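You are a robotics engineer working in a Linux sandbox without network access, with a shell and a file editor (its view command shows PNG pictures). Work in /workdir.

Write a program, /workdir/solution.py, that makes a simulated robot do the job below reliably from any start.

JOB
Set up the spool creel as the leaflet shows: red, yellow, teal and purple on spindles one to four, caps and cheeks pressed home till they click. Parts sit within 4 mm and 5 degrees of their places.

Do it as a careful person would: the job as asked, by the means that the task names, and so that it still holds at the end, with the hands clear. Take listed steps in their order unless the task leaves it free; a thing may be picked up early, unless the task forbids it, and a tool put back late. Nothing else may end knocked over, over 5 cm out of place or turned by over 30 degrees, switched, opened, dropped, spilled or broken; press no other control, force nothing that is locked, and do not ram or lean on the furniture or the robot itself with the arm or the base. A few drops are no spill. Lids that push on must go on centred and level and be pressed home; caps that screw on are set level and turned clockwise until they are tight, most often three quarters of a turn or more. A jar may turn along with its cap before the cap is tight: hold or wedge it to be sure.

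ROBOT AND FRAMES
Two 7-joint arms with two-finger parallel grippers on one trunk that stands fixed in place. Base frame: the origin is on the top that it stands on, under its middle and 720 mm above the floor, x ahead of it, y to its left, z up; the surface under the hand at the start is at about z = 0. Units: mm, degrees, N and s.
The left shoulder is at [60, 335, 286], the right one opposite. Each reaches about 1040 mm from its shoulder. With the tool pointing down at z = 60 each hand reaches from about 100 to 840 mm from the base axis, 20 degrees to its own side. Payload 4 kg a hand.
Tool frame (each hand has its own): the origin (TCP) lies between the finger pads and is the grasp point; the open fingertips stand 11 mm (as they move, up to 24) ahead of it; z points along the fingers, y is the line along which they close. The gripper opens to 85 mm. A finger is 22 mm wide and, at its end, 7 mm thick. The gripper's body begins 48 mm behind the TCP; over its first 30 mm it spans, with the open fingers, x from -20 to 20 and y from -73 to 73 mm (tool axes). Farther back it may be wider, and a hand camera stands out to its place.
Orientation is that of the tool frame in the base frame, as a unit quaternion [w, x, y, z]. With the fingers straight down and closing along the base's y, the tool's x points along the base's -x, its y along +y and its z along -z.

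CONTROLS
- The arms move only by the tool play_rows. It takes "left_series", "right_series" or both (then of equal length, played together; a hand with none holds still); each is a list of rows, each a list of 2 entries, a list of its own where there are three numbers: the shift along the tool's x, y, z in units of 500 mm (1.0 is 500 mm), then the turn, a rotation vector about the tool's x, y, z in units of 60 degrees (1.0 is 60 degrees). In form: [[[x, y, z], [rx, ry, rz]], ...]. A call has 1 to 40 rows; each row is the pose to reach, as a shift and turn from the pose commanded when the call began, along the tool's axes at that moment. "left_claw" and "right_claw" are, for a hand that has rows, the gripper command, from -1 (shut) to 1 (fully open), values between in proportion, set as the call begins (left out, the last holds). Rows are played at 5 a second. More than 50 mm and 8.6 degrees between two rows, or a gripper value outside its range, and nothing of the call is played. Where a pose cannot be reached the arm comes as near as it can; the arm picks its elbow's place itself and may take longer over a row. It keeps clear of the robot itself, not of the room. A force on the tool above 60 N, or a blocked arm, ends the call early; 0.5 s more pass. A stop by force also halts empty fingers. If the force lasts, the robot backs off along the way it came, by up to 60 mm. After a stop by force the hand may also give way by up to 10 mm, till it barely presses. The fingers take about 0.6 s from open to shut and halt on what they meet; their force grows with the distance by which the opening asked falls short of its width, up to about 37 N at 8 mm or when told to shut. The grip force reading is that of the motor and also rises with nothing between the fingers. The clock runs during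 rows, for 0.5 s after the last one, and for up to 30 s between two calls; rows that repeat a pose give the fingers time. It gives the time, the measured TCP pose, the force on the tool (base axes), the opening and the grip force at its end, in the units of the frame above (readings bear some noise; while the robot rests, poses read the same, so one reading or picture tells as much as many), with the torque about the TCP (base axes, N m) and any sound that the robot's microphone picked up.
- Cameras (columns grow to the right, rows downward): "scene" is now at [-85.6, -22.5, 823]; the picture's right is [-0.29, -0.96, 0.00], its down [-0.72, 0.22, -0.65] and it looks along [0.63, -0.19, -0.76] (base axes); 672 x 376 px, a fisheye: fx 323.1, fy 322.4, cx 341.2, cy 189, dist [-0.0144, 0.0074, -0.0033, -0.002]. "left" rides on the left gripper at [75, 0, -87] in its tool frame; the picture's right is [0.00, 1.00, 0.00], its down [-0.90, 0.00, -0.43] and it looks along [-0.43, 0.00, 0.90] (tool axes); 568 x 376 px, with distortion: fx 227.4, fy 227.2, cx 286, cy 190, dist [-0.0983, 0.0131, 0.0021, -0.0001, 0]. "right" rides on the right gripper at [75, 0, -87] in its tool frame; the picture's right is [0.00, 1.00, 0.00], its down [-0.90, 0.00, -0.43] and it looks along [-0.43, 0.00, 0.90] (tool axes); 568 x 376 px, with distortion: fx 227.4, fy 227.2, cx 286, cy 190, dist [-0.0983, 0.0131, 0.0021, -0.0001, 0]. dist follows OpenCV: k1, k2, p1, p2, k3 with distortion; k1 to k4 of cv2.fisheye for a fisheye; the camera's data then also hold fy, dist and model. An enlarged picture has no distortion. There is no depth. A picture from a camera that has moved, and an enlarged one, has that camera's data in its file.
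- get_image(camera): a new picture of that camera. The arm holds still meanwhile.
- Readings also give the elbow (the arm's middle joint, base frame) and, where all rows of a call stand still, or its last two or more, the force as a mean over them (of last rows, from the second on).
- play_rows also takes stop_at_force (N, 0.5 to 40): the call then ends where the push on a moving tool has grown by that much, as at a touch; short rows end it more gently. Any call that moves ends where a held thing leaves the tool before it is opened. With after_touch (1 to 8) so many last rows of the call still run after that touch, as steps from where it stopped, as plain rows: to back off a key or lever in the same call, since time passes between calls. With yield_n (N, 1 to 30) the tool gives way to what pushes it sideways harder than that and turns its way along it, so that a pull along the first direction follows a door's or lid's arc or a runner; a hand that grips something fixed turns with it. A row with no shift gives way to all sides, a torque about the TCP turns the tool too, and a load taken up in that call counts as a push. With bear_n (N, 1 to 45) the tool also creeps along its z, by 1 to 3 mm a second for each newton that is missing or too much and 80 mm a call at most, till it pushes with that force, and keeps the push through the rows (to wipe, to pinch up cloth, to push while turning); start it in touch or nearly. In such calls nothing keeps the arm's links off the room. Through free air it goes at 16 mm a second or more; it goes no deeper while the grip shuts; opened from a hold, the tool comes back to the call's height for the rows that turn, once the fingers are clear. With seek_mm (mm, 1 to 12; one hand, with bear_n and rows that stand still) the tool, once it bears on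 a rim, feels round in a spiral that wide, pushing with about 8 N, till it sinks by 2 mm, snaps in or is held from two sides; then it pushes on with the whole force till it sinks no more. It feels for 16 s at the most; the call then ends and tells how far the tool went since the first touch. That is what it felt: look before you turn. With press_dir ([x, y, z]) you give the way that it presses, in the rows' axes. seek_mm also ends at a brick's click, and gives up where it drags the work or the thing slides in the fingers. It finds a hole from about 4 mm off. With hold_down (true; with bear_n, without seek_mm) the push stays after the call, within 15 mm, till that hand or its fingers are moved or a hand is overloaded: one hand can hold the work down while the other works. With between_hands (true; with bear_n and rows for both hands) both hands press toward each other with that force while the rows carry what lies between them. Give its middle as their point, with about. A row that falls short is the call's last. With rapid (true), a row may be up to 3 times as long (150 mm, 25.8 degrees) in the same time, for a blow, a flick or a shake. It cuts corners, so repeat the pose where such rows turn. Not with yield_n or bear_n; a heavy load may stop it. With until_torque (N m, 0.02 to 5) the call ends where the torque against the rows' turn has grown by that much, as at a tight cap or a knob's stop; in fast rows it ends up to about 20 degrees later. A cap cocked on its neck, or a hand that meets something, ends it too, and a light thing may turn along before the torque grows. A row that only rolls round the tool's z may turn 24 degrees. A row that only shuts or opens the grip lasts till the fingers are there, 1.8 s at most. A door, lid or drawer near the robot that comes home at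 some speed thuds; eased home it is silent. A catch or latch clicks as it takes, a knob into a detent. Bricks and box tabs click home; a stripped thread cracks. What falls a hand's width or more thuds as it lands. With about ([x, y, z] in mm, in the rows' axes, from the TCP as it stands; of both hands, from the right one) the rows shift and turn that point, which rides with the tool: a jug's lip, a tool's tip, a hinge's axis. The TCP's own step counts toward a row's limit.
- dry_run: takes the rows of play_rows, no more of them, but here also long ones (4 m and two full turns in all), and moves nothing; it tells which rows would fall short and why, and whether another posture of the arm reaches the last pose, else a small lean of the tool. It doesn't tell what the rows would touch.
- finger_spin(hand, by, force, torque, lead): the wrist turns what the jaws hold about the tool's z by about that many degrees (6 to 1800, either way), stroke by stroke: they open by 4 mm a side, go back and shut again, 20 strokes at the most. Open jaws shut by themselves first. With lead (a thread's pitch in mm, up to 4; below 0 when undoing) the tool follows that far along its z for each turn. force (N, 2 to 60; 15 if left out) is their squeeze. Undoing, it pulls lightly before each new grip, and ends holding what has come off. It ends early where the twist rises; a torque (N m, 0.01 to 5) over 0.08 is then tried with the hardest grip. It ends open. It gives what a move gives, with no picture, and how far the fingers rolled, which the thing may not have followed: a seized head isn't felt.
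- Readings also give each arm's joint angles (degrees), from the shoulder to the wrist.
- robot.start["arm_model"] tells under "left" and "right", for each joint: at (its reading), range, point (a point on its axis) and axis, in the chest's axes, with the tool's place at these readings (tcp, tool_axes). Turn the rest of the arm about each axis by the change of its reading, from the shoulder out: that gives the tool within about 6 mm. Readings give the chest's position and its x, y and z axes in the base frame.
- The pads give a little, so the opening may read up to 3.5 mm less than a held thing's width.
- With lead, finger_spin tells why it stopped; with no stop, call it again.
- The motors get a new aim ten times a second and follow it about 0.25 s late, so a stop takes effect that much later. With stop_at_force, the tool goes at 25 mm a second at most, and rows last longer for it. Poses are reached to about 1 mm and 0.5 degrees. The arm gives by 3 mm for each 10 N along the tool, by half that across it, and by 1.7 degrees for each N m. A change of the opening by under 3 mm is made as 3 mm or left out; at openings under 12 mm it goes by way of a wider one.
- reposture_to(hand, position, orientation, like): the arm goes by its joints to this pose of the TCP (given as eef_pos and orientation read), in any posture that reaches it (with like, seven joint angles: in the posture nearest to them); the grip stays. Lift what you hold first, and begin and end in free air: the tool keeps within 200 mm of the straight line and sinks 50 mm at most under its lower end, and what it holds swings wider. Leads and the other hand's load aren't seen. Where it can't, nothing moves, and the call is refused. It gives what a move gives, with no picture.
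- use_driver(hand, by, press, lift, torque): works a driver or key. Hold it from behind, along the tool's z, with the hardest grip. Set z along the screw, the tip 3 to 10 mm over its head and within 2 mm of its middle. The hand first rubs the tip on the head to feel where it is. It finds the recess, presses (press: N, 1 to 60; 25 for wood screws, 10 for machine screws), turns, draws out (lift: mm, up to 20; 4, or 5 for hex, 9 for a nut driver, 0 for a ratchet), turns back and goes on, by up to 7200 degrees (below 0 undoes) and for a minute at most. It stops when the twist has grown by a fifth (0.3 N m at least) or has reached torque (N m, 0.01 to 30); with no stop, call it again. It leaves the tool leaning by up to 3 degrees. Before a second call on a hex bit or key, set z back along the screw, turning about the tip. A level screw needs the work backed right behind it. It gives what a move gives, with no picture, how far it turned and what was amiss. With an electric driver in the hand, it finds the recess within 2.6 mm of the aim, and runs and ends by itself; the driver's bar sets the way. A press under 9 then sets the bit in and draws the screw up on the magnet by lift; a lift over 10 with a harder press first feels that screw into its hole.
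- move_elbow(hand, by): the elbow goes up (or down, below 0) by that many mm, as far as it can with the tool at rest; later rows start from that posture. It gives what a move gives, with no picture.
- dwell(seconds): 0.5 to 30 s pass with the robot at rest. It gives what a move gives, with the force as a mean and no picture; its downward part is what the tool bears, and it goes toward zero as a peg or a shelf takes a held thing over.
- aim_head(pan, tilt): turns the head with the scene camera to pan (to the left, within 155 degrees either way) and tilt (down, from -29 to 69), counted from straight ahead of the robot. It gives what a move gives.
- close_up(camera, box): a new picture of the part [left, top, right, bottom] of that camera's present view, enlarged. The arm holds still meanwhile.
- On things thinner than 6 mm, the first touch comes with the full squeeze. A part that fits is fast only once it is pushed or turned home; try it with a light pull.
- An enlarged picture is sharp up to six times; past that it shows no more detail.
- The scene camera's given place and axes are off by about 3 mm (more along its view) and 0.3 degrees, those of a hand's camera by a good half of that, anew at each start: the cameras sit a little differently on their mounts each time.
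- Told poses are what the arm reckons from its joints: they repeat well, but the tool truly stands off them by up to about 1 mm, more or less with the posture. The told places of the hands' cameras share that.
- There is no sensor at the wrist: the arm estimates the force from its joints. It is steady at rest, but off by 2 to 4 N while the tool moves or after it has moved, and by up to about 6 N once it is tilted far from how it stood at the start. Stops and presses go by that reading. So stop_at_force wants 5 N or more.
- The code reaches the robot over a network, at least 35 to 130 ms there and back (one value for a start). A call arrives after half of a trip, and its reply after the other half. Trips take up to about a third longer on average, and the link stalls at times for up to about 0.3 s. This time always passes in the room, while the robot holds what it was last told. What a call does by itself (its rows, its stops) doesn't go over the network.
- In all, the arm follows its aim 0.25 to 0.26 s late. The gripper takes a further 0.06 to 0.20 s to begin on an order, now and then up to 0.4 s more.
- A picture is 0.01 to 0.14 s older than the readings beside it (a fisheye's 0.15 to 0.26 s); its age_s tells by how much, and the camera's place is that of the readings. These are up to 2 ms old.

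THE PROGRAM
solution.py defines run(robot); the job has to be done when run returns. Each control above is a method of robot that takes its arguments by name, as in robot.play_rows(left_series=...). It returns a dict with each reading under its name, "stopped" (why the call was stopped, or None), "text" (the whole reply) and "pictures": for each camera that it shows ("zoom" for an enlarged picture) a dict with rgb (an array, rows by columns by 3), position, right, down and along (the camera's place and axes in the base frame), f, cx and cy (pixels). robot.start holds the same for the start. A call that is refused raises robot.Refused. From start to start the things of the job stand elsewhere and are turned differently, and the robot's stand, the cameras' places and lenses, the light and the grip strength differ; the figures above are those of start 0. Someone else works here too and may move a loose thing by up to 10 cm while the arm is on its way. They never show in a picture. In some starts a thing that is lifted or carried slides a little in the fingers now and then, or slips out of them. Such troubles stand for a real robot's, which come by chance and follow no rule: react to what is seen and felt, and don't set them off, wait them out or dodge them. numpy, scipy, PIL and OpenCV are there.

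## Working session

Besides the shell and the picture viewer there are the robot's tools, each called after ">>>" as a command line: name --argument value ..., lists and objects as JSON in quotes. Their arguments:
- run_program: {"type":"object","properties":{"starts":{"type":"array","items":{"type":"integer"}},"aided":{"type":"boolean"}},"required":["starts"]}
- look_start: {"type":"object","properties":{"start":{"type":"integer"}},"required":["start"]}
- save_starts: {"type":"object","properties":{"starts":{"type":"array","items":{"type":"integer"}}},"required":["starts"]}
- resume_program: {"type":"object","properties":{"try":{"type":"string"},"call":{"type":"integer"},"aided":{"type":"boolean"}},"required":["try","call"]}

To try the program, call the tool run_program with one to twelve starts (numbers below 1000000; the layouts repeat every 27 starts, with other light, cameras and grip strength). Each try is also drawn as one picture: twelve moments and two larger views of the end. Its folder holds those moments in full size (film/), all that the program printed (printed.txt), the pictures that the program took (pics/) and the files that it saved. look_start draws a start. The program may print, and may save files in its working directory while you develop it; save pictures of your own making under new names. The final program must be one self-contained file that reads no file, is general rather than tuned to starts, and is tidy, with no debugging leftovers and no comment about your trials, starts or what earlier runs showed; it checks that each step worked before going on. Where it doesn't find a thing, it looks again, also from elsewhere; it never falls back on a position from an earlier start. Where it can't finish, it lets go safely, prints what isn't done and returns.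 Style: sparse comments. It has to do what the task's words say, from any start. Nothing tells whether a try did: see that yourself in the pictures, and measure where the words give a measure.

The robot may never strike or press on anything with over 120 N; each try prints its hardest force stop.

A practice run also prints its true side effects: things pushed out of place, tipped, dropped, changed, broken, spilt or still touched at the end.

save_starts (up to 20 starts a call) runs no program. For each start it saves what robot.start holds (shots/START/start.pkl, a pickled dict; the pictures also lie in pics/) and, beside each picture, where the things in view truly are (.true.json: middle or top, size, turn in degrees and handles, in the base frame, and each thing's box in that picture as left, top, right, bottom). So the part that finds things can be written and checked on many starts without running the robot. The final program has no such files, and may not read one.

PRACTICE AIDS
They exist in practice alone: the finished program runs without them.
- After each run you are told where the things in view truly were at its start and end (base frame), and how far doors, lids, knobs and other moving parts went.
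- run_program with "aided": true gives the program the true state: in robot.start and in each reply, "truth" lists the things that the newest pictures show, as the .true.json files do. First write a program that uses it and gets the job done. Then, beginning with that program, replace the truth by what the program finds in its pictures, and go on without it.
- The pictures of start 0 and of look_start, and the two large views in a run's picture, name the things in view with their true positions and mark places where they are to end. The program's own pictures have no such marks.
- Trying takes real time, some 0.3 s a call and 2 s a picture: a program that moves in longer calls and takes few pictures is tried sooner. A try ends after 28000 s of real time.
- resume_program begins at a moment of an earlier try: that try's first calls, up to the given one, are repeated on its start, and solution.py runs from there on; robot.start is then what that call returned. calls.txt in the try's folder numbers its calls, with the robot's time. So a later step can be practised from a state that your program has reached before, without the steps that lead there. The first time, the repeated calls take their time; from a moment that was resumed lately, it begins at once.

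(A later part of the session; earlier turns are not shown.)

```bash
cd /workdir && cat src/c_view.py src/c_xfind.py
```

```text
# ---------------------------------------------------------------- pictures

COLOURS = {
    "pale": ((0.03, -0.03, 0.55), (0.13, 0.13, 0.4)),
    "black": ((0.04, 0.0, -1.2), (0.14, 0.14, 0.5)),
    "orange": ((0.49, -0.44, -0.3), (0.12, 0.16, 0.45)),
    "wood": ((0.19, -0.37, 0.1), (0.11, 0.14, 0.55)),
    "brown": ((0.32, -0.26, -1.1), (0.14, 0.17, 0.5)),
    "green": ((-0.47, -0.56, -0.7), (0.2, 0.22, 0.6)),
    "red": ((1.6, 0.2, -1.1), (0.45, 0.35, 0.8)),
    "yellow": ((0.3, -1.7, -0.8), (0.2, 0.45, 0.8)),
    "teal": ((-1.35, 0.0, -1.1), (0.5, 0.2, 0.8)),
    "purple": ((0.8, 0.82, -1.0), (0.3, 0.3, 0.8)),
}


def grid(x, y, step):
    return np.stack(np.meshgrid(np.arange(x[0], x[1] + step / 2, step), np.arange(y[0], y[1] + step / 2, step), 0.0,
                                indexing="ij"), -1)[:, :, 0]


class View:
    """An enlarged, undistorted picture and the camera that took it."""

    def __init__(self, picture, correction=np.eye(4), screens=()):
        self.rgb = np.ascontiguousarray(picture["rgb"])
        self.axes = np.array([picture[k] for k in ("right", "down", "along")], float) @ correction[:3, :3].T
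        self.eye = apply(correction, picture["position"])
        self.f, self.centre = picture["f"], np.array([picture["cx"], picture["cy"]]) - 0.5
        self.size = np.array(self.rgb.shape[1::-1])
        self.screens = screens

    def project(self, points):
        p = (np.asarray(points, float) - self.eye) @ self.axes.T
        return p[..., :2] / np.maximum(p[..., 2:], 1e-3) * self.f + self.centre

    def on_level(self, pixels, z):
        rays = (np.asarray(pixels, float) - self.centre) / self.f @ self.axes[:2] + self.axes[2]
        return self.eye + rays * (z - self.eye[2]) / np.minimum(rays[..., 2:], -1e-3)

    def inside(self, pixels, margin=0):
        return np.all((pixels >= margin) & (pixels <= self.size - 1 - margin), axis=-1)

    def sees(self, points, others=(), margin=0):
        seen = self.inside(self.project(points), margin)
        for thing in [*others, *self.screens]:
            seen[seen] = ~thing.hides(points[seen], self.eye)
        return seen

    def shows(self, thing, others):
        """The share of a thing that nothing else hides."""
        return self.sees(apply(thing.pose, thing.solid.balls[:, :3]), others, 3).mean()

    def sample(self, pixels, image=None):
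        pixels = pixels.astype(np.float32)
        return cv2.remap(self.rgb if image is None else image, pixels[..., 0], pixels[..., 1], cv2.INTER_LINEAR,
                         borderMode=cv2.BORDER_REPLICATE)

    def tone(self):
        """Log red to green, blue to green and brightness, against the table's grey."""
        rgb = np.log(cv2.GaussianBlur(self.rgb.astype(np.float32), (0, 0), 0.6) + 3)
        tone = np.dstack([rgb[..., 0] - rgb[..., 1], rgb[..., 2] - rgb[..., 1], rgb.mean(2)])
        points = grid((0, 650), (-420, 480), 12.0)
        pixels = self.project(points)
        table = self.sample(pixels, tone)[self.inside(pixels)]
        if len(table) < 150:
            table = tone[::4, ::4].reshape(-1, 3)
        off = np.linalg.norm(table[:, :2] - [0.02, -0.06], axis=1)
        table = table[off <= max(0.17, np.percentile(off, 10))]
        return tone - np.median(table[table[:, 2] > np.percentile(table[:, 2], 75) - 0.7], 0)

    def likeness(self, colour, points):
        """From 0 to 1, how much the picture shows that colour at each point of a grid."""
        pixels = self.project(points)
        if colour == "contrast":
            slope = np.linalg.norm(np.gradient(self.sample(pixels, self.tone), axis=(0, 1)), axis=(0, -1))
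            return slope / (slope + 0.08) * self.inside(pixels)
        mean, stray = COLOURS[colour]
        return np.exp(-0.5 * (((self.sample(pixels, self.tone) - mean) / stray) ** 2).sum(-1)) * self.inside(pixels)


class Trace:
    """The edge strength across a thing's outline in one view, and how the outline moves with its pose."""

    def __init__(self, view, thing, frame, screens, spread):
        P, tangents, outward = thing.solid.outline(apply(inv(thing.pose), view.eye))
        P, tangents, outward = apply(thing.pose, P), tangents @ thing.pose[:3, :3].T, outward @ thing.pose[:3, :3].T
        scale = view.f / np.linalg.norm(P - view.eye, axis=1)
        along = view.project(P + 0.1 * tangents) - view.project(P)
        seen = view.sees(P + 0.35 * outward, screens, 3) & (np.linalg.norm(along, axis=1) > 0.02 * scale)
        P, along, self.scale = P[seen], unit(along[seen]), scale[seen]
        self.pixels, self.normals = view.project(P), along[:, ::-1] * [1, -1]

        def drift(moved):
            return ((view.project(moved) - self.pixels) * self.normals).sum(1) * 10

        self.slope = np.stack([drift(apply(frame @ pose_of(nudge) @ inv(frame), P)) for nudge in np.eye(6) * 0.1], 1)
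        self.swell = drift(P + 0.1 * outward[seen])
        self.reach = int(np.clip(2 * np.linalg.norm(self.slope * spread, axis=1).max(initial=0), 6, 150)) + 3
        self.strength = np.zeros((0, 2 * self.reach + 1))
        if len(P):
            line = self.pixels[:, None] + np.arange(-self.reach, self.reach + 1)[:, None] * self.normals[:, None]
            tone = 16 * np.sqrt(view.rgb.astype(np.float32) + 6)
            profile = np.mean([view.sample(line + along[:, None] * k, tone) for k in range(-2, 3)], 0)
            self.strength = np.linalg.norm(gaussian_filter1d(profile, 1.0, axis=1, order=1), axis=2)

    def score(self, steps, slack):
        """How well each of the pose steps lays the outline on edges."""
        edge = self.strength ** 2 / (self.strength ** 2 + 25)
        edge = gaussian_filter1d(edge, max(0.7, slack * np.median(self.scale)), axis=1)
        at = np.clip(np.rint(steps @ self.slope.T).astype(int) + self.reach, 0, 2 * self.reach)
        return edge[np.arange(len(edge)), at].sum(1) * np.sqrt(max(1.0, slack * np.median(self.scale)))

    def nearest_edges(self, step, slack):
        """For each outline point: where its edge is found (pixels), and a weight."""
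        s, n = self.strength, np.arange(len(self.strength))
        off = np.arange(1 - self.reach, self.reach) - (self.slope @ step)[:, None]
        peak = (s[:, 1:-1] >= s[:, :-2]) & (s[:, 1:-1] > s[:, 2:])
        width = np.maximum(0.8, slack * self.scale)[:, None]
        merit = peak * s[:, 1:-1] ** 2 / (s[:, 1:-1] ** 2 + 16) * np.exp(-0.5 * (off / width) ** 2)
        k = merit.argmax(1)
        a, b, c = s[n, k], s[n, k + 1], s[n, k + 2]
        return k + 1 - self.reach + np.clip((c - a) / np.maximum(4 * b - 2 * a - 2 * c, 1e-6), -1, 1), merit[n, k]


def fit(views, things, spread, others=()):
    """Lays the outline of a thing, or of several that move with the first, on the pictures' edges. spread tells how
    unsure its pose is, along and about its own axes. Returns the fitted pose and the share of the outline found."""
    things = things if isinstance(things, list) else [things]
    start, spread = things[0].pose, np.maximum(spread, 1e-3)
    random = np.random.default_rng(0)
    total, share = np.zeros(6), 0.0
    for width in (1.0, 0.3, 0.05):
        frame = start @ pose_of(total)
        here = [thing.at(frame @ inv(start) @ thing.pose) for thing in things]
        traces = [Trace(view, thing, frame, [*here, *others], spread * width) for view in views for thing in here]
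        traces = [t for t in traces if len(t.pixels) > 5]
        if not traces:
            return start, 0.0
        step, worth = np.zeros(6), min(1, 100 / sum(len(t.pixels) for t in traces))
        if width > 0.1:
            steps, size = np.zeros((1, 6)), spread * width
            for _ in range(5):
                slack = 0.35 * np.linalg.norm(size[:3]) / np.sqrt(3)
                tries = steps[random.integers(len(steps), size=2000)] + random.normal(size=(2000, 6)) * size
                tries = np.vstack([steps, tries])
                score = sum(t.score(tries, slack) for t in traces)
                score *= np.exp(-0.01 * (((tries + total) / spread) ** 2).sum(1))
                steps, size = tries[np.argsort(-score)[:30]], size * 0.5
            step = steps[0]
        for slack in (0.6, 0.6, 0.4, 0.4, 0.3, 0.3):
            A, b, found = np.diag(np.r_[spread, 0.2] ** -2), np.r_[-total / spread ** 2, 0], []
            for t in traces:
                offset, weight = t.nearest_edges(step, slack)
                found.append(weight)
                weight, slope = weight * worth / (0.6 ** 2 + (0.3 * t.scale) ** 2), np.c_[t.slope, t.swell]
                A, b = A + slope.T @ (slope * weight[:, None]), b + slope.T @ (offset * weight)
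            step, share = np.linalg.solve(A, b)[:6], np.mean(np.concatenate(found) > 0.15)
        total = numbers(pose_of(total) @ pose_of(step))
    return start @ pose_of(total), share


def best_fit(views, thing, spread, others=()):
    """The same, with narrower and wider tries if much of the outline is missed."""
    pose, share = fit(views, thing, spread, others)
    if share < 0.85:
        pose, share = max((pose, share), fit(views, thing, np.multiply(spread, 0.2), others), key=lambda found: found[1])
    if share < 0.8:
        starts = [fit(views, thing, np.multiply(spread, 4), others)[0]]
        starts += [pose @ shift(x) for x in (-24, -16, -8, 8, 16, 24) if thing.solid.radius > 100]
        wider = max((fit(views, thing.at(start), spread, others) for start in starts), key=lambda found: found[1])
        if wider[1] > share + 0.08:
            return wider
    return pose, share


# ---------------------------------------------------------------- finding things by their colours

def patch(x, y):
    return Solid(Piece(x, y, 1))


def ring(inner, outer):
    return Solid(Piece(outer, outer, 1, axis=2), *[Piece(inner, inner, 2, axis=2, cut=True)] * (inner > 0))


def border(x, y, inner, outer):
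    def grown(by, **cut):
        return Piece(*[np.array((-s, s) if np.isscalar(s) else s) + (-by, by) for s in (x, y)], 1, **cut)
    return Solid(grown(outer), grown(inner, cut=True))


class Pattern:
    """Marks (colour, height, weight, area) that together tell a thing from above."""

    def __init__(self, *marks, step=2.0, yaws=(0,), least=0.4, spacing=20.0):
        self.marks, self.step, self.yaws, self.least, self.spacing = marks, step, yaws, least, spacing
        self.reach = step * np.ceil(max(np.linalg.norm(m[3].middle) + m[3].radius for m in marks) / step)

    def search(self, views, x, y, z=0.0):
        """Scores and poses within these spans of x and y, the best first."""
        around = grid((-self.reach, self.reach), (-self.reach, self.reach), self.step)
        points = grid(np.add(x, (-self.reach, self.reach)), np.add(y, (-self.reach, self.reach)), self.step)
        maps = {(colour, height): np.max([v.likeness(colour, points + UP * (z + height)) for v in views], 0).astype(np.float32)
                for colour, height in {mark[:2] for mark in self.marks}}
        scores = 0
        for colour, height, weight, area in self.marks:
            masks = [(area.distance(apply(turn(z=-yaw), around)) < 0).astype(np.float32) for yaw in self.yaws]
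            scores += weight * np.array([cv2.matchTemplate(maps[colour, height], m / m.sum(), cv2.TM_CCORR) for m in masks])
        best, found = scores.max(0), []
        centres = points[len(around) // 2:, len(around) // 2:][:best.shape[0], :best.shape[1]]
        while best.max() > self.least and len(found) < 20:
            at = np.unravel_index(best.argmax(), best.shape)
            found.append((best[at], shift(*centres[at] + UP * z) @ turn(z=self.yaws[scores[:, at[0], at[1]].argmax()])))
            best[np.linalg.norm(centres - centres[at], axis=-1) < self.spacing] = -np.inf
        return found


ALL_ROUND = range(0, 360, 4)
PATTERNS = {
    "base": Pattern(("orange", DECK, 1, patch(143, 78)), ("orange", DECK, -0.7, border(145, 80, 4, 24)),
                    ("orange", DECK, -0.25, Solid(*[Piece(about(x, 6), about(y, 18), 1) for x, y in SLOTS])),
                    step=4.0, yaws=ALL_ROUND, least=0.3, spacing=400),
    "rack": Pattern(("brown", 8, 1, patch(112, 117)), ("brown", 8, -0.5, border(115, 120, 4, 24)),
                    ("wood", 35, 0.5, Solid(*[Piece(about(x, 34), about(y, 6), 1) for x, y in CHEEK_PLACES])),
                    step=4.0, yaws=ALL_ROUND, least=0.4, spacing=400),
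    "board": Pattern(("wood", 8, 0.8, patch(108, (25, 83))), ("wood", 8, -0.5, border(110, (-35, 85), 4, 20)),
                     ("green", 21, 0.8, Solid(*[Piece(about(x, 17), 17, 1, axis=2) for x, _ in PEGS])),
                     step=4.0, yaws=ALL_ROUND, least=0.8, spacing=400),
    "leaflet": Pattern(("pale", 10, 1, patch(205, (-96, -86))), ("pale", 0, -1, patch(205, (-118, -102))),
                       *[("pale", z, weight, Solid(*[Piece(about(s * x, 7), about(z * 0.36 - 96, 12), 1) for s in (-1, 1)]))
                         for z in (30, 70) for x, weight in ((202, 0.3), (222, -0.3))],
                       step=4.0, yaws=range(-130, -49, 2), least=0.15, spacing=900),
    "far wall": Pattern(("pale", 0, 1, patch((10, 34), 140)), ("pale", 0, -1, patch((-24, 0), 140)),
                        step=4.0, least=-1, spacing=900),
    "side wall": Pattern(("pale", 0, 1, patch(160, (-34, -10))), ("pale", 0, -1, patch(160, (0, 24))),
                         step=4.0, least=-1, spacing=900),
    "washer": Pattern(("green", 5, 1, ring(7, 17)), ("green", 5, -1, ring(24, 29)), least=0.35, spacing=30),
    "spool": Pattern(("wood", 70, 1, ring(8, 23)), ("wood", 70, -0.7, ring(0, 3.5)), ("wood", 70, -0.5, ring(30, 38)),
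                     least=0.25, spacing=40),
    "cap": Pattern(("black", 10, 1, ring(0, 8)), ("black", 10, -1, ring(19, 25)), least=0.5, spacing=19),
    "cheek": Pattern(("wood", 55, 1, patch(34, 5)), ("wood", 55, -1, border(36, 6, 12, 20)),
                     yaws=range(0, 180, 6), least=0.4, spacing=30),
    "reed": Pattern(("black", 58, 1, patch(112, 2.5)), ("black", 58, -1, border(113, 3, 5, 11)),
                    yaws=range(180), least=0.25, spacing=12),
    "flat cheek": Pattern(("wood", 12, 1, patch(34, (2, 34))), ("wood", 12, 0.5, patch(18, (-12, -2))),
                          ("wood", 12, 0.5, Solid(*[Piece(about(x, 3.5), (38, 56), 1) for x in (-31, -9.5, 9.5, 31)])),
                          ("wood", 12, -1, border(36, (-14, 58), 4, 14)), yaws=range(0, 360, 6), least=0.6, spacing=30),
    "flat reed": Pattern(("black", 10, 1, border(107, 24, 0, 6)), ("black", 10, -0.7, border(113, 31, 3, 9)),
                         yaws=range(0, 180, 2), least=0.2, spacing=15),
    "flat bar": Pattern(("pale", 8, 1, patch(112, 3.5)), ("contrast", 8, 1, patch(112, 5.5)),
                        *[(colour, 8, -1, border(112, 5, 4, 10)) for colour in ("pale", "contrast")],
                        yaws=range(180), least=0.25, spacing=12),
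    **{f"flat {yarn} spool": Pattern((yarn, 40, 1, patch(28, 17)), (yarn, 30, -1, border(35, 26, 2, 12)),
                                     ("wood", 40, 0.5, Solid(*[Piece(about(x, 2.5), 17, 1) for x in (-32.5, 32.5)])),
                                     yaws=range(0, 180, 6), least=0.3, spacing=30) for yarn in YARNS},
}
```

```bash
cd /workdir && cat src/d_arm.py src/e_hand.py
```

```text
# ---------------------------------------------------------------- the robot's own shape

LENS = np.array([75.0, 0.0, -87.0])
LENS_AXES = np.array([[0, 1, 0], [-0.902, 0, -0.432], [-0.432, 0, 0.902]])
POST = Solid(Piece(47, 47, (0, 335), axis=2))
MAST_FOOT = Solid(Piece(50, 50, (0, 75), axis=2), Piece((-65, 75), 27, (70, 110)))


def fingertip(gap):
    """How far the fingertips stand ahead of the TCP at this opening."""
    return np.sqrt(57 ** 2 - (gap / 2 - 6) ** 2) - 33


@functools.lru_cache(None)
def fingers(gap):
    h, t = gap / 2, fingertip(gap)
    pieces = [Piece(20, 63 + 0.14 * gap, (-97, -49), drawn=False)]
    for s in (-1, 1):
        def side(a, b):
            return sorted((s * a, s * b))
        pieces += [Piece(11, side(h, h + 6.5), (t - 37.5, t)),
                   Piece(8, side(h + 1, h + 10.8), (t - 43, t - 6.5), drawn=False),
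                   Piece(8, side(h + 1, h + 12.7), (t - 43, t - 9), drawn=False),
                   Piece(15, side(h - 1, h + 30), (t - 57, t - 43), drawn=False),
                   Piece(19, side(max(h - 12, 0), min(h + 46, 75)), (t - 76, t - 56), drawn=False)]
    return Solid(*pieces, step=1.5)


@functools.lru_cache(None)
def hand_balls(gap):
    rest = Solid(Piece(38, 38, (-172, -96), axis=2), Piece((-56, -34), 16, (-125, -80)),
                 Piece((63, 98), 13, (-117, -81)), Piece((35, 70), 9, (-128, -102)),
                 Piece((30, 80), 46, (-178, -128)), Piece(46, 46, (-355, -165), axis=2))
    return np.concatenate([fingers(gap).balls, rest.balls])


def place_balls(poses, balls):
    """Balls given in a frame, at each of that frame's poses."""
    centres = balls[:, :3] @ np.swapaxes(poses[..., :3, :3], -1, -2) + poses[..., None, :3, 3]
    return np.concatenate([centres, np.broadcast_to(balls[:, 3:], (*centres.shape[:-1], 1))], -1)


def clearance(balls, things, far):
    """The least gap, up to far, between each set of balls and each thing."""
    x, y, z, r = np.ascontiguousarray(balls.reshape(-1, 4).T)
    lows, highs = [c - r - far for c in (x, y, z)], [c + r + far for c in (x, y, z)]
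    span = np.min(lows, 1), np.max(highs, 1)
    gaps = np.full((len(balls), len(things)), float(far))
    for k, thing in enumerate(things):
        low, high = thing.corners().min(0), thing.corners().max(0)
        if np.all(span[0] < high) and np.all(span[1] > low):
            near = np.flatnonzero(np.all([(lows[a] < high[a]) & (highs[a] > low[a]) for a in range(3)], 0))
            d = thing.distance(np.c_[x[near], y[near], z[near]]) - r[near]
            np.minimum.at(gaps[:, k], near // (len(r) // len(balls)), d)
    return gaps


def rod(a, b, radius):
    length = np.linalg.norm(b - a)
    T = shift(*a)
    T[:3, :3] = Rotation.align_vectors([b - a], [UP])[0].as_matrix()
    return Thing(Solid(Piece(radius, radius, (-radius, length + radius), axis=2)), T)


class Arm:
    """Kinematics of one arm, elbow up; its third joint is the free choice."""

    def __init__(self, start, side):
        model = start["arm_model"][side]
        chest = shift(*start["chest position"])
        chest[:3, :3] = np.array(start["chest axes"], float).T
        self.axes, self.points = unit(np.array(model["axis"]) @ chest[:3, :3].T), apply(chest, model["point"])
        self.at, self.limits = np.array(model["at"]), np.array(model["range"], float)
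        self.limits[0] = -125, 125      # farther round, the arm gets behind the mast
        self.tool = shift(*model["tcp"])
        self.tool[:3, :3] = np.array(model["tool_axes"]).T
        self.tool = chest @ self.tool
        tool, points, axes = (a[0] for a in self.forward(np.zeros((1, 7))))
        self.signs, self.upright = np.sign(axes.sum(1)), tool[:3, :3]
        self.shoulder = np.r_[points[0, :2], points[1, 2]]
        self.lengths = np.diff([*points[1::2, 2], tool[2, 3]])

    def forward(self, joints):
        T = np.tile(np.eye(4), (len(joints), 1, 1))
        points, axes = [], []
        for point, axis, angle in zip(self.points, self.axes, np.radians(joints - self.at).T):
            points.append(T[:, :3, :3] @ point + T[:, :3, 3])
            axes.append(T[:, :3, :3] @ axis)
            T[:, :3, :3] = T[:, :3, :3] @ Rotation.from_rotvec(np.outer(angle, axis)).as_matrix()
            T[:, :3, 3] = points[-1] - T[:, :3, :3] @ point
        return T @ self.tool, np.stack(points, 1), np.stack(axes, 1)

    def inverse(self, poses, third):
        """Joint angles for each pose, and how far they stay from their limits (negative: out of reach)."""
        upper, fore, hand = self.lengths
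        w = poses[:, :3, 3] - hand * poses[:, :3, 2] - self.shoulder
        cos = ((w ** 2).sum(1) - upper ** 2 - fore ** 2) / (2 * upper * fore)
        q4 = np.arccos(np.clip(cos, -1, 1))
        q3 = np.radians(third) * self.signs[2] + np.zeros(len(w))
        a, b, c = fore * np.sin(q4) * np.cos(q3), fore * np.sin(q4) * np.sin(q3), upper + fore * np.cos(q4)
        out = np.sqrt(np.maximum(w[:, 0] ** 2 + w[:, 1] ** 2 - b ** 2, 0))
        q1 = np.arctan2(w[:, 1], w[:, 0]) - np.arctan2(b, out)
        q2 = np.arctan2(out, w[:, 2]) - np.arctan2(a, c)
        elbow = Rotation.from_euler("ZYZ", np.c_[q1, q2, q3]) * Rotation.from_rotvec(np.outer(q4, [0, 1, 0]))
        M = elbow.as_matrix().transpose(0, 2, 1) @ poses[:, :3, :3] @ self.upright.T
        wrist = np.arctan2(M[:, 1, 2], M[:, 0, 2]), np.arccos(np.clip(M[:, 2, 2], -1, 1)), np.arctan2(M[:, 2, 1], -M[:, 2, 0])
        joints = np.degrees(np.stack([q1, q2, q3, q4, *wrist], 1)) * self.signs
        room = np.minimum(joints - self.limits[:, 0], self.limits[:, 1] - joints)
        room[:, 3] = np.minimum(room[:, 3] * 1.5, joints[:, 3] - 14)
        room[:, 5] = np.minimum(room[:, 5], joints[:, 5] - 8)
        return joints, np.where(out > 60, room.min(1), -1)

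    def link_balls(self, joints):
        points = self.forward(joints)[1]
        t = np.linspace(0, 1, 8)[:, None]
        centres = np.concatenate([points[:, 1, None] * (1 - t[2:]) + points[:, 3, None] * t[2:],
                                  points[:, 3, None] * (1 - t[1:]) + points[:, 5, None] * t[1:]], 1)
        return np.concatenate([centres, np.full((*centres.shape[:2], 1), 58.0)], 2)


class Hopeless(Exception):
    """The job can't be finished."""


class Hiccup(Exception):
    """A step did not work out; it may be tried again."""


class Refusal(Hiccup):
    """The robot won't make a move."""


class Awkward(Hiccup):
    """The part in the fingers has to be set down and taken anew."""


class Lost(Hiccup):
    """A part is not where it was taken to be."""

    def __init__(self, part, how):
        super().__init__(f"the {part.name} {how}")
        self.part = part


def pointing_down(yaw, tilt=0.0):
    """The tool's orientation. Its camera looks toward yaw; a positive tilt brings the camera over the TCP."""
    return turn(z=yaw) @ turn(y=180 + tilt)


class Hand:
    """One hand's moves and pictures, and what it holds."""

    def __init__(self, robot, side, reading, sounds):
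        self.robot, self.side, self.reading, self.sounds = robot, side, reading, sounds
        self.arm = Arm(robot.start, side)
        self.correction, self.calibrated = np.eye(4), False
        self.held, self.grasp = None, None

    def call(self, control, **arguments):
        try:
            reply = getattr(self.robot, control)(**arguments)
        except self.robot.Refused as refusal:
            raise Refusal(f"{control} was refused: {refusal}") from None
        self.reading.update(reply)
        self.sounds += re.findall("snap|pop", str(reply.get("heard")))
        if self.held and ("left the tool" in str(reply.get("stopped")) or self.gap < self.grasp.width / 2 - 1):
            load, self.held = self.load, None
            raise Lost(load, "slipped out of the fingers")
        return reply

    @property
    def pose(self):
        T = shift(*self.reading[self.side + "_eef_pos"])
        T[:3, :3] = Rotation.from_quat(np.roll(self.reading[self.side + "_orientation"], -1)).as_matrix()
        return T

    @property
    def joints(self):
        return np.array(self.reading[self.side + "_joint angles"], float)

    @property
    def gap(self):
        return self.reading[self.side + "_finger_gap"]

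    @property
    def load(self):
        """What it holds, where that is now."""
        return self.held.at(self.pose @ self.held.pose)

    def balls(self):
        """The hand and its load, in the tool's frame."""
        load = [place_balls(self.held.pose, self.held.solid.balls)] if self.held else []
        return np.concatenate([hand_balls(round(self.gap)), *load])

    def lowest(self, pose):
        """The height of the lowest point of the hand and its load, with the tool at that pose."""
        balls = place_balls(pose, self.balls())
        return (balls[:, 2] - balls[:, 3]).min()

    def links(self, joints=None):
        T, points, _ = (a[0] for a in self.arm.forward((self.joints if joints is None else joints)[None]))
        return [rod(points[1], points[3], 52), rod(points[3], points[5], 48), rod(points[5], apply(T, -150 * UP), 48),
                Thing(Solid(Piece((-56, 98), 46, (-178, -80)), Piece(20, 75, (-97, 24))), T)]

    def series(self, goals, step, rest):
        start = here = self.pose
        poses = []
        for goal in goals:
            n = int(max(apart(here, goal) / step, np.linalg.norm(rotvec(inv(here) @ goal)) / 6)) + 1
            poses += [blend(here, goal, (i + 1) / n) for i in range(n)]
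            here = goal
        steps = [inv(start) @ T for T in poses + poses[-1:] * rest]
        return {self.side + "_series": [[(S[:3, 3] / 500).tolist(), (rotvec(S) / 60).tolist()] for S in steps[:40]]}

    def move(self, *goals, step=20.0, rest=1, **options):
        """Straight lines through the goals."""
        return self.call("play_rows", **self.series(goals, step, rest), **options)

    def approach(self, *goals, **options):
        """The same, gently, where nothing should be met."""
        met = self.move(*goals, stop_at_force=10, **options)["stopped"]
        if met or apart(self.pose, goals[-1]) > 3.5:
            raise Hiccup("the hand met something" if met else "the arm falls short")

    def settle(self, goal, within=0.6):
        """To the goal, and then by what it still falls short."""
        for _ in range(3):
            self.move(goal, step=15.0, rest=2)
            if apart(self.pose @ shift(z=40), goal @ shift(z=40)) < within:
                break

    def open(self, opening, rest=4):
        return self.call("play_rows", **{self.side + "_series": [[[0, 0, 0], [0, 0, 0]]] * rest,
                                         self.side + "_claw": float(np.clip(opening / 42.5 - 1, -1, 1))})

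    def swing(self, start, goal):
        """By the joints from one posture to another, in hops that stay near a straight line."""
        poses = self.arm.forward(np.linspace(start, goal, 9))[0]
        path, span = poses[:, :3, 3], np.abs(goal - start).max()
        bulge = np.linalg.norm(path - np.linspace(path[0], path[-1], 9), axis=1).max()
        if bulge < 90 and path[:, 2].min() > path[[0, -1], 2].min() - 30 and span < 130:
            orientation = np.roll(Rotation.from_matrix(poses[-1, :3, :3]).as_quat(), 1)
            with contextlib.suppress(*[Refusal] * int(span > 20)):
                reply = self.call("reposture_to", hand=self.side, position=path[-1].tolist(),
                                  orientation=orientation.tolist(), like=goal.tolist())
                if reply["stopped"]:
                    raise Hiccup(reply["stopped"])
                return
        self.swing(start, (start + goal) / 2)
        self.swing((start + goal) / 2, goal)

    def look(self, points=None, margin=0.0):
        """A picture of its camera, enlarged to hold these points."""
        eye, T = self.robot.start["pictures"][self.side], self.pose
        size = np.array(eye["rgb"].shape[1::-1], float)
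        low, high = np.zeros(2), size
        if points is not None:
            p = (apply(inv(T), points) - LENS) @ LENS_AXES.T
            p[:, 2] = np.maximum(p[:, 2], 0.55 * np.linalg.norm(p[:, :2], axis=1))
            K = np.array([[eye["f"], 0, eye["cx"]], [0, eye["fy"], eye["cy"]], [0, 0, 1]])
            pixels = cv2.projectPoints(p, np.zeros(3), np.zeros(3), K, np.array(eye["dist"], float))[0][:, 0]
            pad = margin * eye["f"] / p[:, 2:]
            low, high = np.clip((pixels - pad).min(0), 0, size), np.clip((pixels + pad).max(0), 0, size)
            half = size / 2 * np.clip(((high - low) / size).max(), 1 / 6, 1)
            middle = np.clip((low + high) / 2, half, size - half)
            low, high = middle - half, middle + half
        reply = self.call("close_up", camera=self.side, box=[int(round(v)) for v in (*low, *high)])
        return View(reply["pictures"]["zoom"], T @ self.correction @ inv(T), [Thing(fingers(round(self.gap)), T)])
```

```bash
cd /workdir && cat src/f_bench.py
```

```text
# ---------------------------------------------------------------- how each kind of part is handled

@dataclasses.dataclass
class Grasp:
    pose: np.ndarray        # of the tool in the part's frame
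    width: float
    opening: float          # of the fingers as they come down
    cost: float
    let_go: float           # height over the seat at which the fingers open


def grasps(width, height, depth, tilts, cost=0.0, let_go=0.0, ways=(np.eye(4),)):
    """Grasps whose fingertips reach depth beyond the point at that height on the part's axis, the best tilt first.
    They close along the part's y, unless other ways are given."""
    return [Grasp(shift(z=height) @ way @ pointing_down(0, tilt) @ shift(z=depth - fingertip(width)),
                  width, width + spare, cost + 0.7 * rank + extra, let_go)
            for way in ways for spare, extra in ((13, 0), (5, 25)) for rank, tilt in enumerate(tilts)]


@dataclasses.dataclass
class Kind:
    solid: Solid
    grasps: list
    turns: np.ndarray       # that leave the part the same
    free: tuple             # 0 for the turn that can't be seen
    entry: float            # height over its seat at which it meets the spindle, slot or notch
    flat: np.ndarray        # how it lies when it has fallen over
    hop: float = 2.5        # the step in which it feels for the way in
    slide: tuple = (2.5, 0.4, 2)    # how it may shift in the fingers: along them, across and down
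    slack: float = 7.0      # how much the fingers open to let go
    clicks: bool = False

    @property
    def upright(self):
        return shift(z=-self.solid.low[2])

    @property
    def long(self):
        return bool(self.solid.radius > 100)


ANY_WAY = np.array([turn(z=yaw) for yaw in range(0, 360, 15)])
TWO_WAYS = ANY_WAY[::12]
EITHER_END = np.concatenate([ANY_WAY, shift(z=70) @ turn(x=180) @ ANY_WAY])
ROLLED = np.concatenate([TWO_WAYS @ turn(x=roll) for roll in (0, -8, 8, -14, 14, -20, 20, -28, 28)])
ROUND, ANGULAR = (1, 1, 1, 1, 1, 0), (1, 1, 1, 1, 1, 1)
SLANTS = (45, -45, 55, -35, 35, -55, 90)
EDGEWISE, ENDWISE = [turn(z=90)], [turn(x=roll) @ shift(x) for x in (0, -6, 6) for roll in (90, -90)]
GRASPS = {
    "washer": [*grasps(38, 2.5, 3, (32, 26, 40), let_go=6), *grasps(38, 0, 0.5, (0,), 12, let_go=25),
               *grasps(38, 2.5, 0, (-20, -35, 50), 30, let_go=25)],
    "spool": [*grasps(51.5, 55, 15, (0, 12, -12, 25, 38)), *grasps(49, 40, 12, SLANTS, 8),
              *grasps(70, 35, 8, (0,), 15, ways=ENDWISE[:1])],
    "cap": [*grasps(21, 10, 6, (0, 12, -12)), *grasps(21, 11.5, 2.5, SLANTS + (25, -25), 8),
            *grasps(21, 9, 2.5, (90, -90), 20, ways=[shift(z=-5), shift(z=5)]),
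            *grasps(19.8, 9.9, 3, (0,), 20, ways=ENDWISE)],
    "cheek": [*grasps(12, 45, 15, (0, 12, -12, 25, 38)), *grasps(12, 28, -10, (45, -45, 55, -55), 12),
              *grasps(72, 32, -1.5, (45, -45, 135, -135), 12, ways=EDGEWISE),
              *grasps(72, 28, 1.5, (90, -90, 70, -70, 110, -110), 20, ways=EDGEWISE),
              *grasps(40, -13, 1.5, (90, -90, 70, -70, 110, -110), 20, ways=EDGEWISE),
              *grasps(71.3, 22.6, 1.5, (0, 20, -20), 20, ways=ENDWISE[:2])],
    "reed": grasps(6, 48, 14, (20, 28, 12, 0)),
    "bar": [*grasps(9.5, 0, 6, (12, 0, 22), let_go=3),
            *grasps(9.5, 0, 2, (0, 20, -20), 30, let_go=3, ways=[shift(x) for x in (0, -45, 45, -88, 88)])],
}
KINDS = {
    "washer": Kind(WASHER, GRASPS["washer"], ANY_WAY, ROUND, TIP - 25.5, np.eye(4)),
    "spool": Kind(SPOOL, GRASPS["spool"], EITHER_END, ROUND, TIP - 30, shift(-35, 0, 25.8) @ turn(y=90)),
    "cap": Kind(CAP, GRASPS["cap"], ANY_WAY, ROUND, TIP - 103.5, shift(-10, 0, 10.4) @ turn(y=90), clicks=True),
    "cheek": Kind(CHEEK, GRASPS["cheek"], TWO_WAYS, ANGULAR, 14, shift(z=6) @ turn(x=-90),
                  hop=1.4, slide=(1.2, 0.4, 1.5), clicks=True),
    "reed": Kind(REED, GRASPS["reed"], TWO_WAYS, ANGULAR, 46, shift(0, -31, 7.2) @ turn(x=-90), hop=2, slide=(1, 0.4, 5)),
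    "bar": Kind(BAR, GRASPS["bar"], ROLLED, (1, 1, 1, 0, 1, 1), 22, shift(z=8.3), hop=2, slide=(2.5, 0.4, 1), slack=3),
}
ALSO_RESTS = {"cap": ANY_WAY[::2] @ KINDS["cap"].flat,
              "cheek": [shift(z=36) @ turn(y=angle) @ shift(z=-22.6) for angle in (90, -90, 180)]}
STEPS = [*[("washer", shift(x, y, 25.5)) for x, y in SPINDLES],
         *[(yarn + " spool", shift(x, y, 30)) for yarn, (x, y) in zip(YARNS, SPINDLES)],
         *[("cap", shift(x, y, 103.5)) for x, y in SPINDLES],
         *[("cheek", shift(x, y, 24.5) @ turn(z=90)) for x, y in SLOTS],
         ("reed", shift(0, -40, 36.5)),
         *[("bar", shift(0, y, 65.5)) for y in (-19, -61)]]
IN_RACK = [*[("cheek", shift(x, y, 19.5)) for x, y in CHEEK_PLACES], ("reed", shift(0, -85, 16)),
           *[("bar", shift(0, y, 21)) for y in (25.5, -29.5)]]
FIXTURES = {"leaflet": LEAFLET, "base": BASE, "rack": RACK, "board": BOARD}
TABLE, WIDTH = ((-60, 740), (-800, 800)), 1236


def kind_of(name):
    return KINDS[name.split()[-1]]


def new_part(name, pose):
    return Thing(kind_of(name).solid, pose, name)


def misplacement(part, seat):
    """How far a part is from lying in that seat, whichever way round: the larger of its mm and its degrees."""
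    kind, middle = kind_of(part.name), shift(*part.solid.middle)
    offs = [numbers(inv(seat @ middle) @ part.pose @ T @ middle) * kind.free for T in kind.turns]
    return np.linalg.norm(np.reshape(offs, (-1, 2, 3)), axis=2).max(1).min()


def leeway(part, shifts, turns, axes=np.eye(3)):
    """A spread for fitting in the part's own axes, from one along and about other axes."""
    shares = (axes @ part.pose[:3, :3]).T ** 2
    return np.sqrt(np.r_[shares @ np.square(shifts), shares @ np.square(turns)]) * kind_of(part.name).free


def on_table(pose):
    return shift(*pose[:2, 3]) @ turn(z=yaw_of(pose))


class Bench:
    """What stands on the table, as last seen. Loose parts stand upright by themselves; the others that are still to
    be fitted are in the rack or have fallen. Placed parts are kept in the base's frame."""

    def __init__(self, hands):
        self.hands = hands
        self.posts = [Thing(POST, shift(*hand.arm.shoulder[:2])) for hand in hands]
        self.mast = Thing(MAST_FOOT, np.eye(4))
        self.room = [Thing(Solid(Piece(3000, 3000, (-500, 0))), np.eye(4)),
                     rod(np.array([0, 0, 90]), np.array([-100, 0, 800]), 25),
                     rod(np.array([-100, -30, 800]), np.array([-100, 30, 800]), 70)]
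        self.fixtures, self.scores, self.rack_studied = {}, {}, False
        self.spots = grid((0, 680), (-760, 760), 40.0).reshape(-1, 3)
        self.unseen = np.ones(len(self.spots), bool)
        self.loose, self.racked, self.fallen, self.placed = [], [], [], []

    @property
    def base(self):
        return self.fixtures["base"]

    @property
    def parts(self):
        return self.fallen + self.racked + self.loose

    def forget(self, part):
        for parts in (self.loose, self.racked, self.fallen):
            parts[:] = [p for p in parts if p is not part]

    def remaining(self):
        return [(name, seat) for name, seat in STEPS if not any(apart(part.pose, seat) < 1 for part in self.placed)]

    def named(self, name):
        return [part for part in self.parts if part.name == name]

    def assembled(self):
        return [part.at(self.base.pose @ part.pose) for part in self.placed]

    def things(self, *without):
        everything = [*self.fixtures.values(), *self.parts, self.mast, *self.posts]
        return [t for t in everything if t not in without] + self.assembled()

    def obstacles(self, *without):
        """The same with the room; the base comes piece by piece, so that each spindle counts by itself."""
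        base = self.fixtures.get("base")
        bits = [Thing(Solid(p), base.pose) for p in BASE.pieces if not p.cut] if base else []
        return self.things(base, *without) + bits + self.room

    def on_top(self, part):
        return np.abs(self.spots - part.middle)[:, :2].max(1).min() < 70

    def has_room_for(self, part, overlap):
        """Whether this part would be over the table, and nothing else is known to be there."""
        edges = apply(part.pose, part.solid.outline(1e3 * UP)[0])
        return self.on_top(part) and all(t.distance(edges).min() > -overlap and (t.solid is not part.solid or np.linalg.norm(t.middle - part.middle) > 13)
                   for t in self.things(part, self.fixtures["rack"]) + self.room[:1])

    def level_at(self, point, name):
        """The height of what a part at this place would rest on."""
        level = 0.0
        for fixture, top in (("board", 8), ("rack", 6), ("base", DECK)):
            if fixture in self.fixtures:
                spot = apply(inv(self.fixtures[fixture].pose), point)
                if FIXTURES[fixture].pieces[0].distance(spot * [1, 1, 0] + UP) < 0:
                    level = top
                if (fixture, name) == ("board", "washer") and np.linalg.norm(spot[:2] - PEGS, axis=1).min() < 16:
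                    level = 16
        return level

    def find_fixtures(self, views):
        for name, solid in FIXTURES.items():
            if self.scores.get(name, 0) < 1.8 * PATTERNS[name].least:
                area = ((350, 740), (-500, 500)) if name == "leaflet" else TABLE
                for score, pose in PATTERNS[name].search(views, *area)[:1]:
                    if score > self.scores.get(name, 0):
                        self.fixtures[name], self.scores[name] = Thing(solid, pose, name), score
                        if name == "rack":
                            self.racked = [new_part(part, pose @ place) for part, place in IN_RACK]

    def find_walls(self, views):
        x, y = self.fixtures["leaflet"].middle[:2]
        far = PATTERNS["far wall"].search(views, (x + 90, x + 230), (y + 480, y + 480))[0][1][0, 3]
        side = PATTERNS["side wall"].search(views, (500, 500), (-900, -400))[0][1][1, 3]
        self.spots = self.spots[(self.spots[:, 0] < far - 40) & (np.abs(self.spots[:, 1] - side - WIDTH / 2) < WIDTH / 2 - 20)]
        self.unseen = np.ones(len(self.spots), bool)
        self.room += [Thing(Solid(Piece((far - 10, 3000), 3000, 3000)), np.eye(4)),
                      Thing(Solid(Piece(3000, (-3000, side + 3), 3000)), np.eye(4))]

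    def yarn_of(self, views, pose):
        """The colour of the spool at this pose, if its side shows."""
        angles = np.radians(np.arange(0, 360, 10))
        side = apply(pose, [(25 * np.cos(a), 25 * np.sin(a), z) for a in angles for z in range(12, 62, 8)])
        shares = np.zeros(len(YARNS))
        for view in views:
            seen = side[view.sees(side, [Thing(SPOOL, pose)])]
            if len(seen) > 5:
                shares = np.maximum(shares, [view.likeness(yarn, seen[None]).mean() for yarn in YARNS])
        return YARNS[shares.argmax()] if shares.max() > 0.2 else None

    def sightings(self, views, name, pattern, x, y):
        """Scores and poses of a pattern, each on the level that a part would rest on there."""
        for score, pose in PATTERNS[pattern].search(views, x, y, 16 if name == "washer" else 0):
            level = self.level_at(pose[:3, 3], name)
            middle = apply(pose, [0, 0, PATTERNS[pattern].marks[0][1]])
            middle = views[0].on_level(views[0].project(middle), middle[2] - pose[2, 3] + level)
            yield score, shift(*middle[:2], level) @ turn(z=yaw_of(pose))

    def take_stock(self, views, x=TABLE[0], y=TABLE[1]):
        """Brings the list of loose parts up to date with what these views show of that area."""
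        screens = self.things(*self.parts) + [part.boxed(10) for part in self.racked + self.fallen]
        screens += [link for hand in self.hands for link in hand.links()[:2]]
        taken = [thing.boxed(3) for thing in self.things(*self.parts, self.fixtures.get("board"))]

        def shows(part, screens, margin):
            top = apply(part.pose, [[a, b, 1.2] for a, b in ((0.6, 0), (-0.6, 0), (0, 0.6), (0, -0.6))] * part.solid.high)
            return np.any([view.sees(top, screens, margin) for view in views], 0).mean()

        found = []
        for name in ("spool", "washer", "cap"):
            for score, pose in self.sightings(views, name, name, x, y):
                part = new_part(name, pose)
                if name == "spool":
                    yarn = self.yarn_of(views, pose)
                    known = [p.name for p in self.loose if p.solid is SPOOL and apart(p.pose, pose) < 15]
                    part.name = f"{yarn} spool" if yarn else known[0] if known and score > 0.5 else None
                if part.name and all(t.distance(part.middle) > 0 for t in taken) and shows(part, screens + found, 0) > 0.6:
                    part.pose, share = fit(views, part, (6, 6, 0.3, 0, 0, 0), screens + found)
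                    if share > 0.62 and self.on_top(part):
                        found.append(part)
                        self.scores[part] = score * share
        for old in self.loose:
            inside = x[0] + 15 < old.middle[0] < x[1] - 15 and y[0] + 15 < old.middle[1] < y[1] - 15
            again = any(p.solid is old.solid and apart(p.pose, old.pose) < 22 for p in found)
            if not again and not (inside and shows(old, screens + found, 20) == 1):
                found.append(old)
        self.loose = found
        within = np.all((self.spots[:, :2] > (x[0], y[0])) & (self.spots[:, :2] < (x[1], y[1])), axis=1)
        self.unseen &= ~(within & np.any([view.sees(self.spots + 10 * UP, screens + found, 10) for view in views], 0))

    def guesses(self, view, name, x, y):
        """The ways that a stray part of that name might stand or lie in this area of a picture."""
        kind, short = kind_of(name), name.split()[-1]
        if short in PATTERNS:
            rests = [kind.upright, *ALSO_RESTS.get(short, ())]
            for _, pose in list(self.sightings([view], short, short, x, y))[:5]:
                if short != "spool" or name.startswith(self.yarn_of([view], pose) or ""):
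                    yield from (pose @ rest for rest in rests)
        if "flat " + name in PATTERNS:
            for _, pose in list(self.sightings([view], name, "flat " + name, x, y))[:6]:
                yield from (shift(z=z) @ pose @ kind.flat for z in ((0, 12, 24) if pose[2, 3] == 6 else (0,)))
        yield from (self.fixtures["rack"].pose @ place for part, place in IN_RACK if part == name)
        cocked = [shift(z=10) @ turn(y=s * 690 / kind.solid.high[0]) for s in (-1, 1) if kind.free is not ROUND]
        yield from (self.base.pose @ seat @ T for part, seat in self.remaining() if part == name for T in [np.eye(4), *cocked])
```

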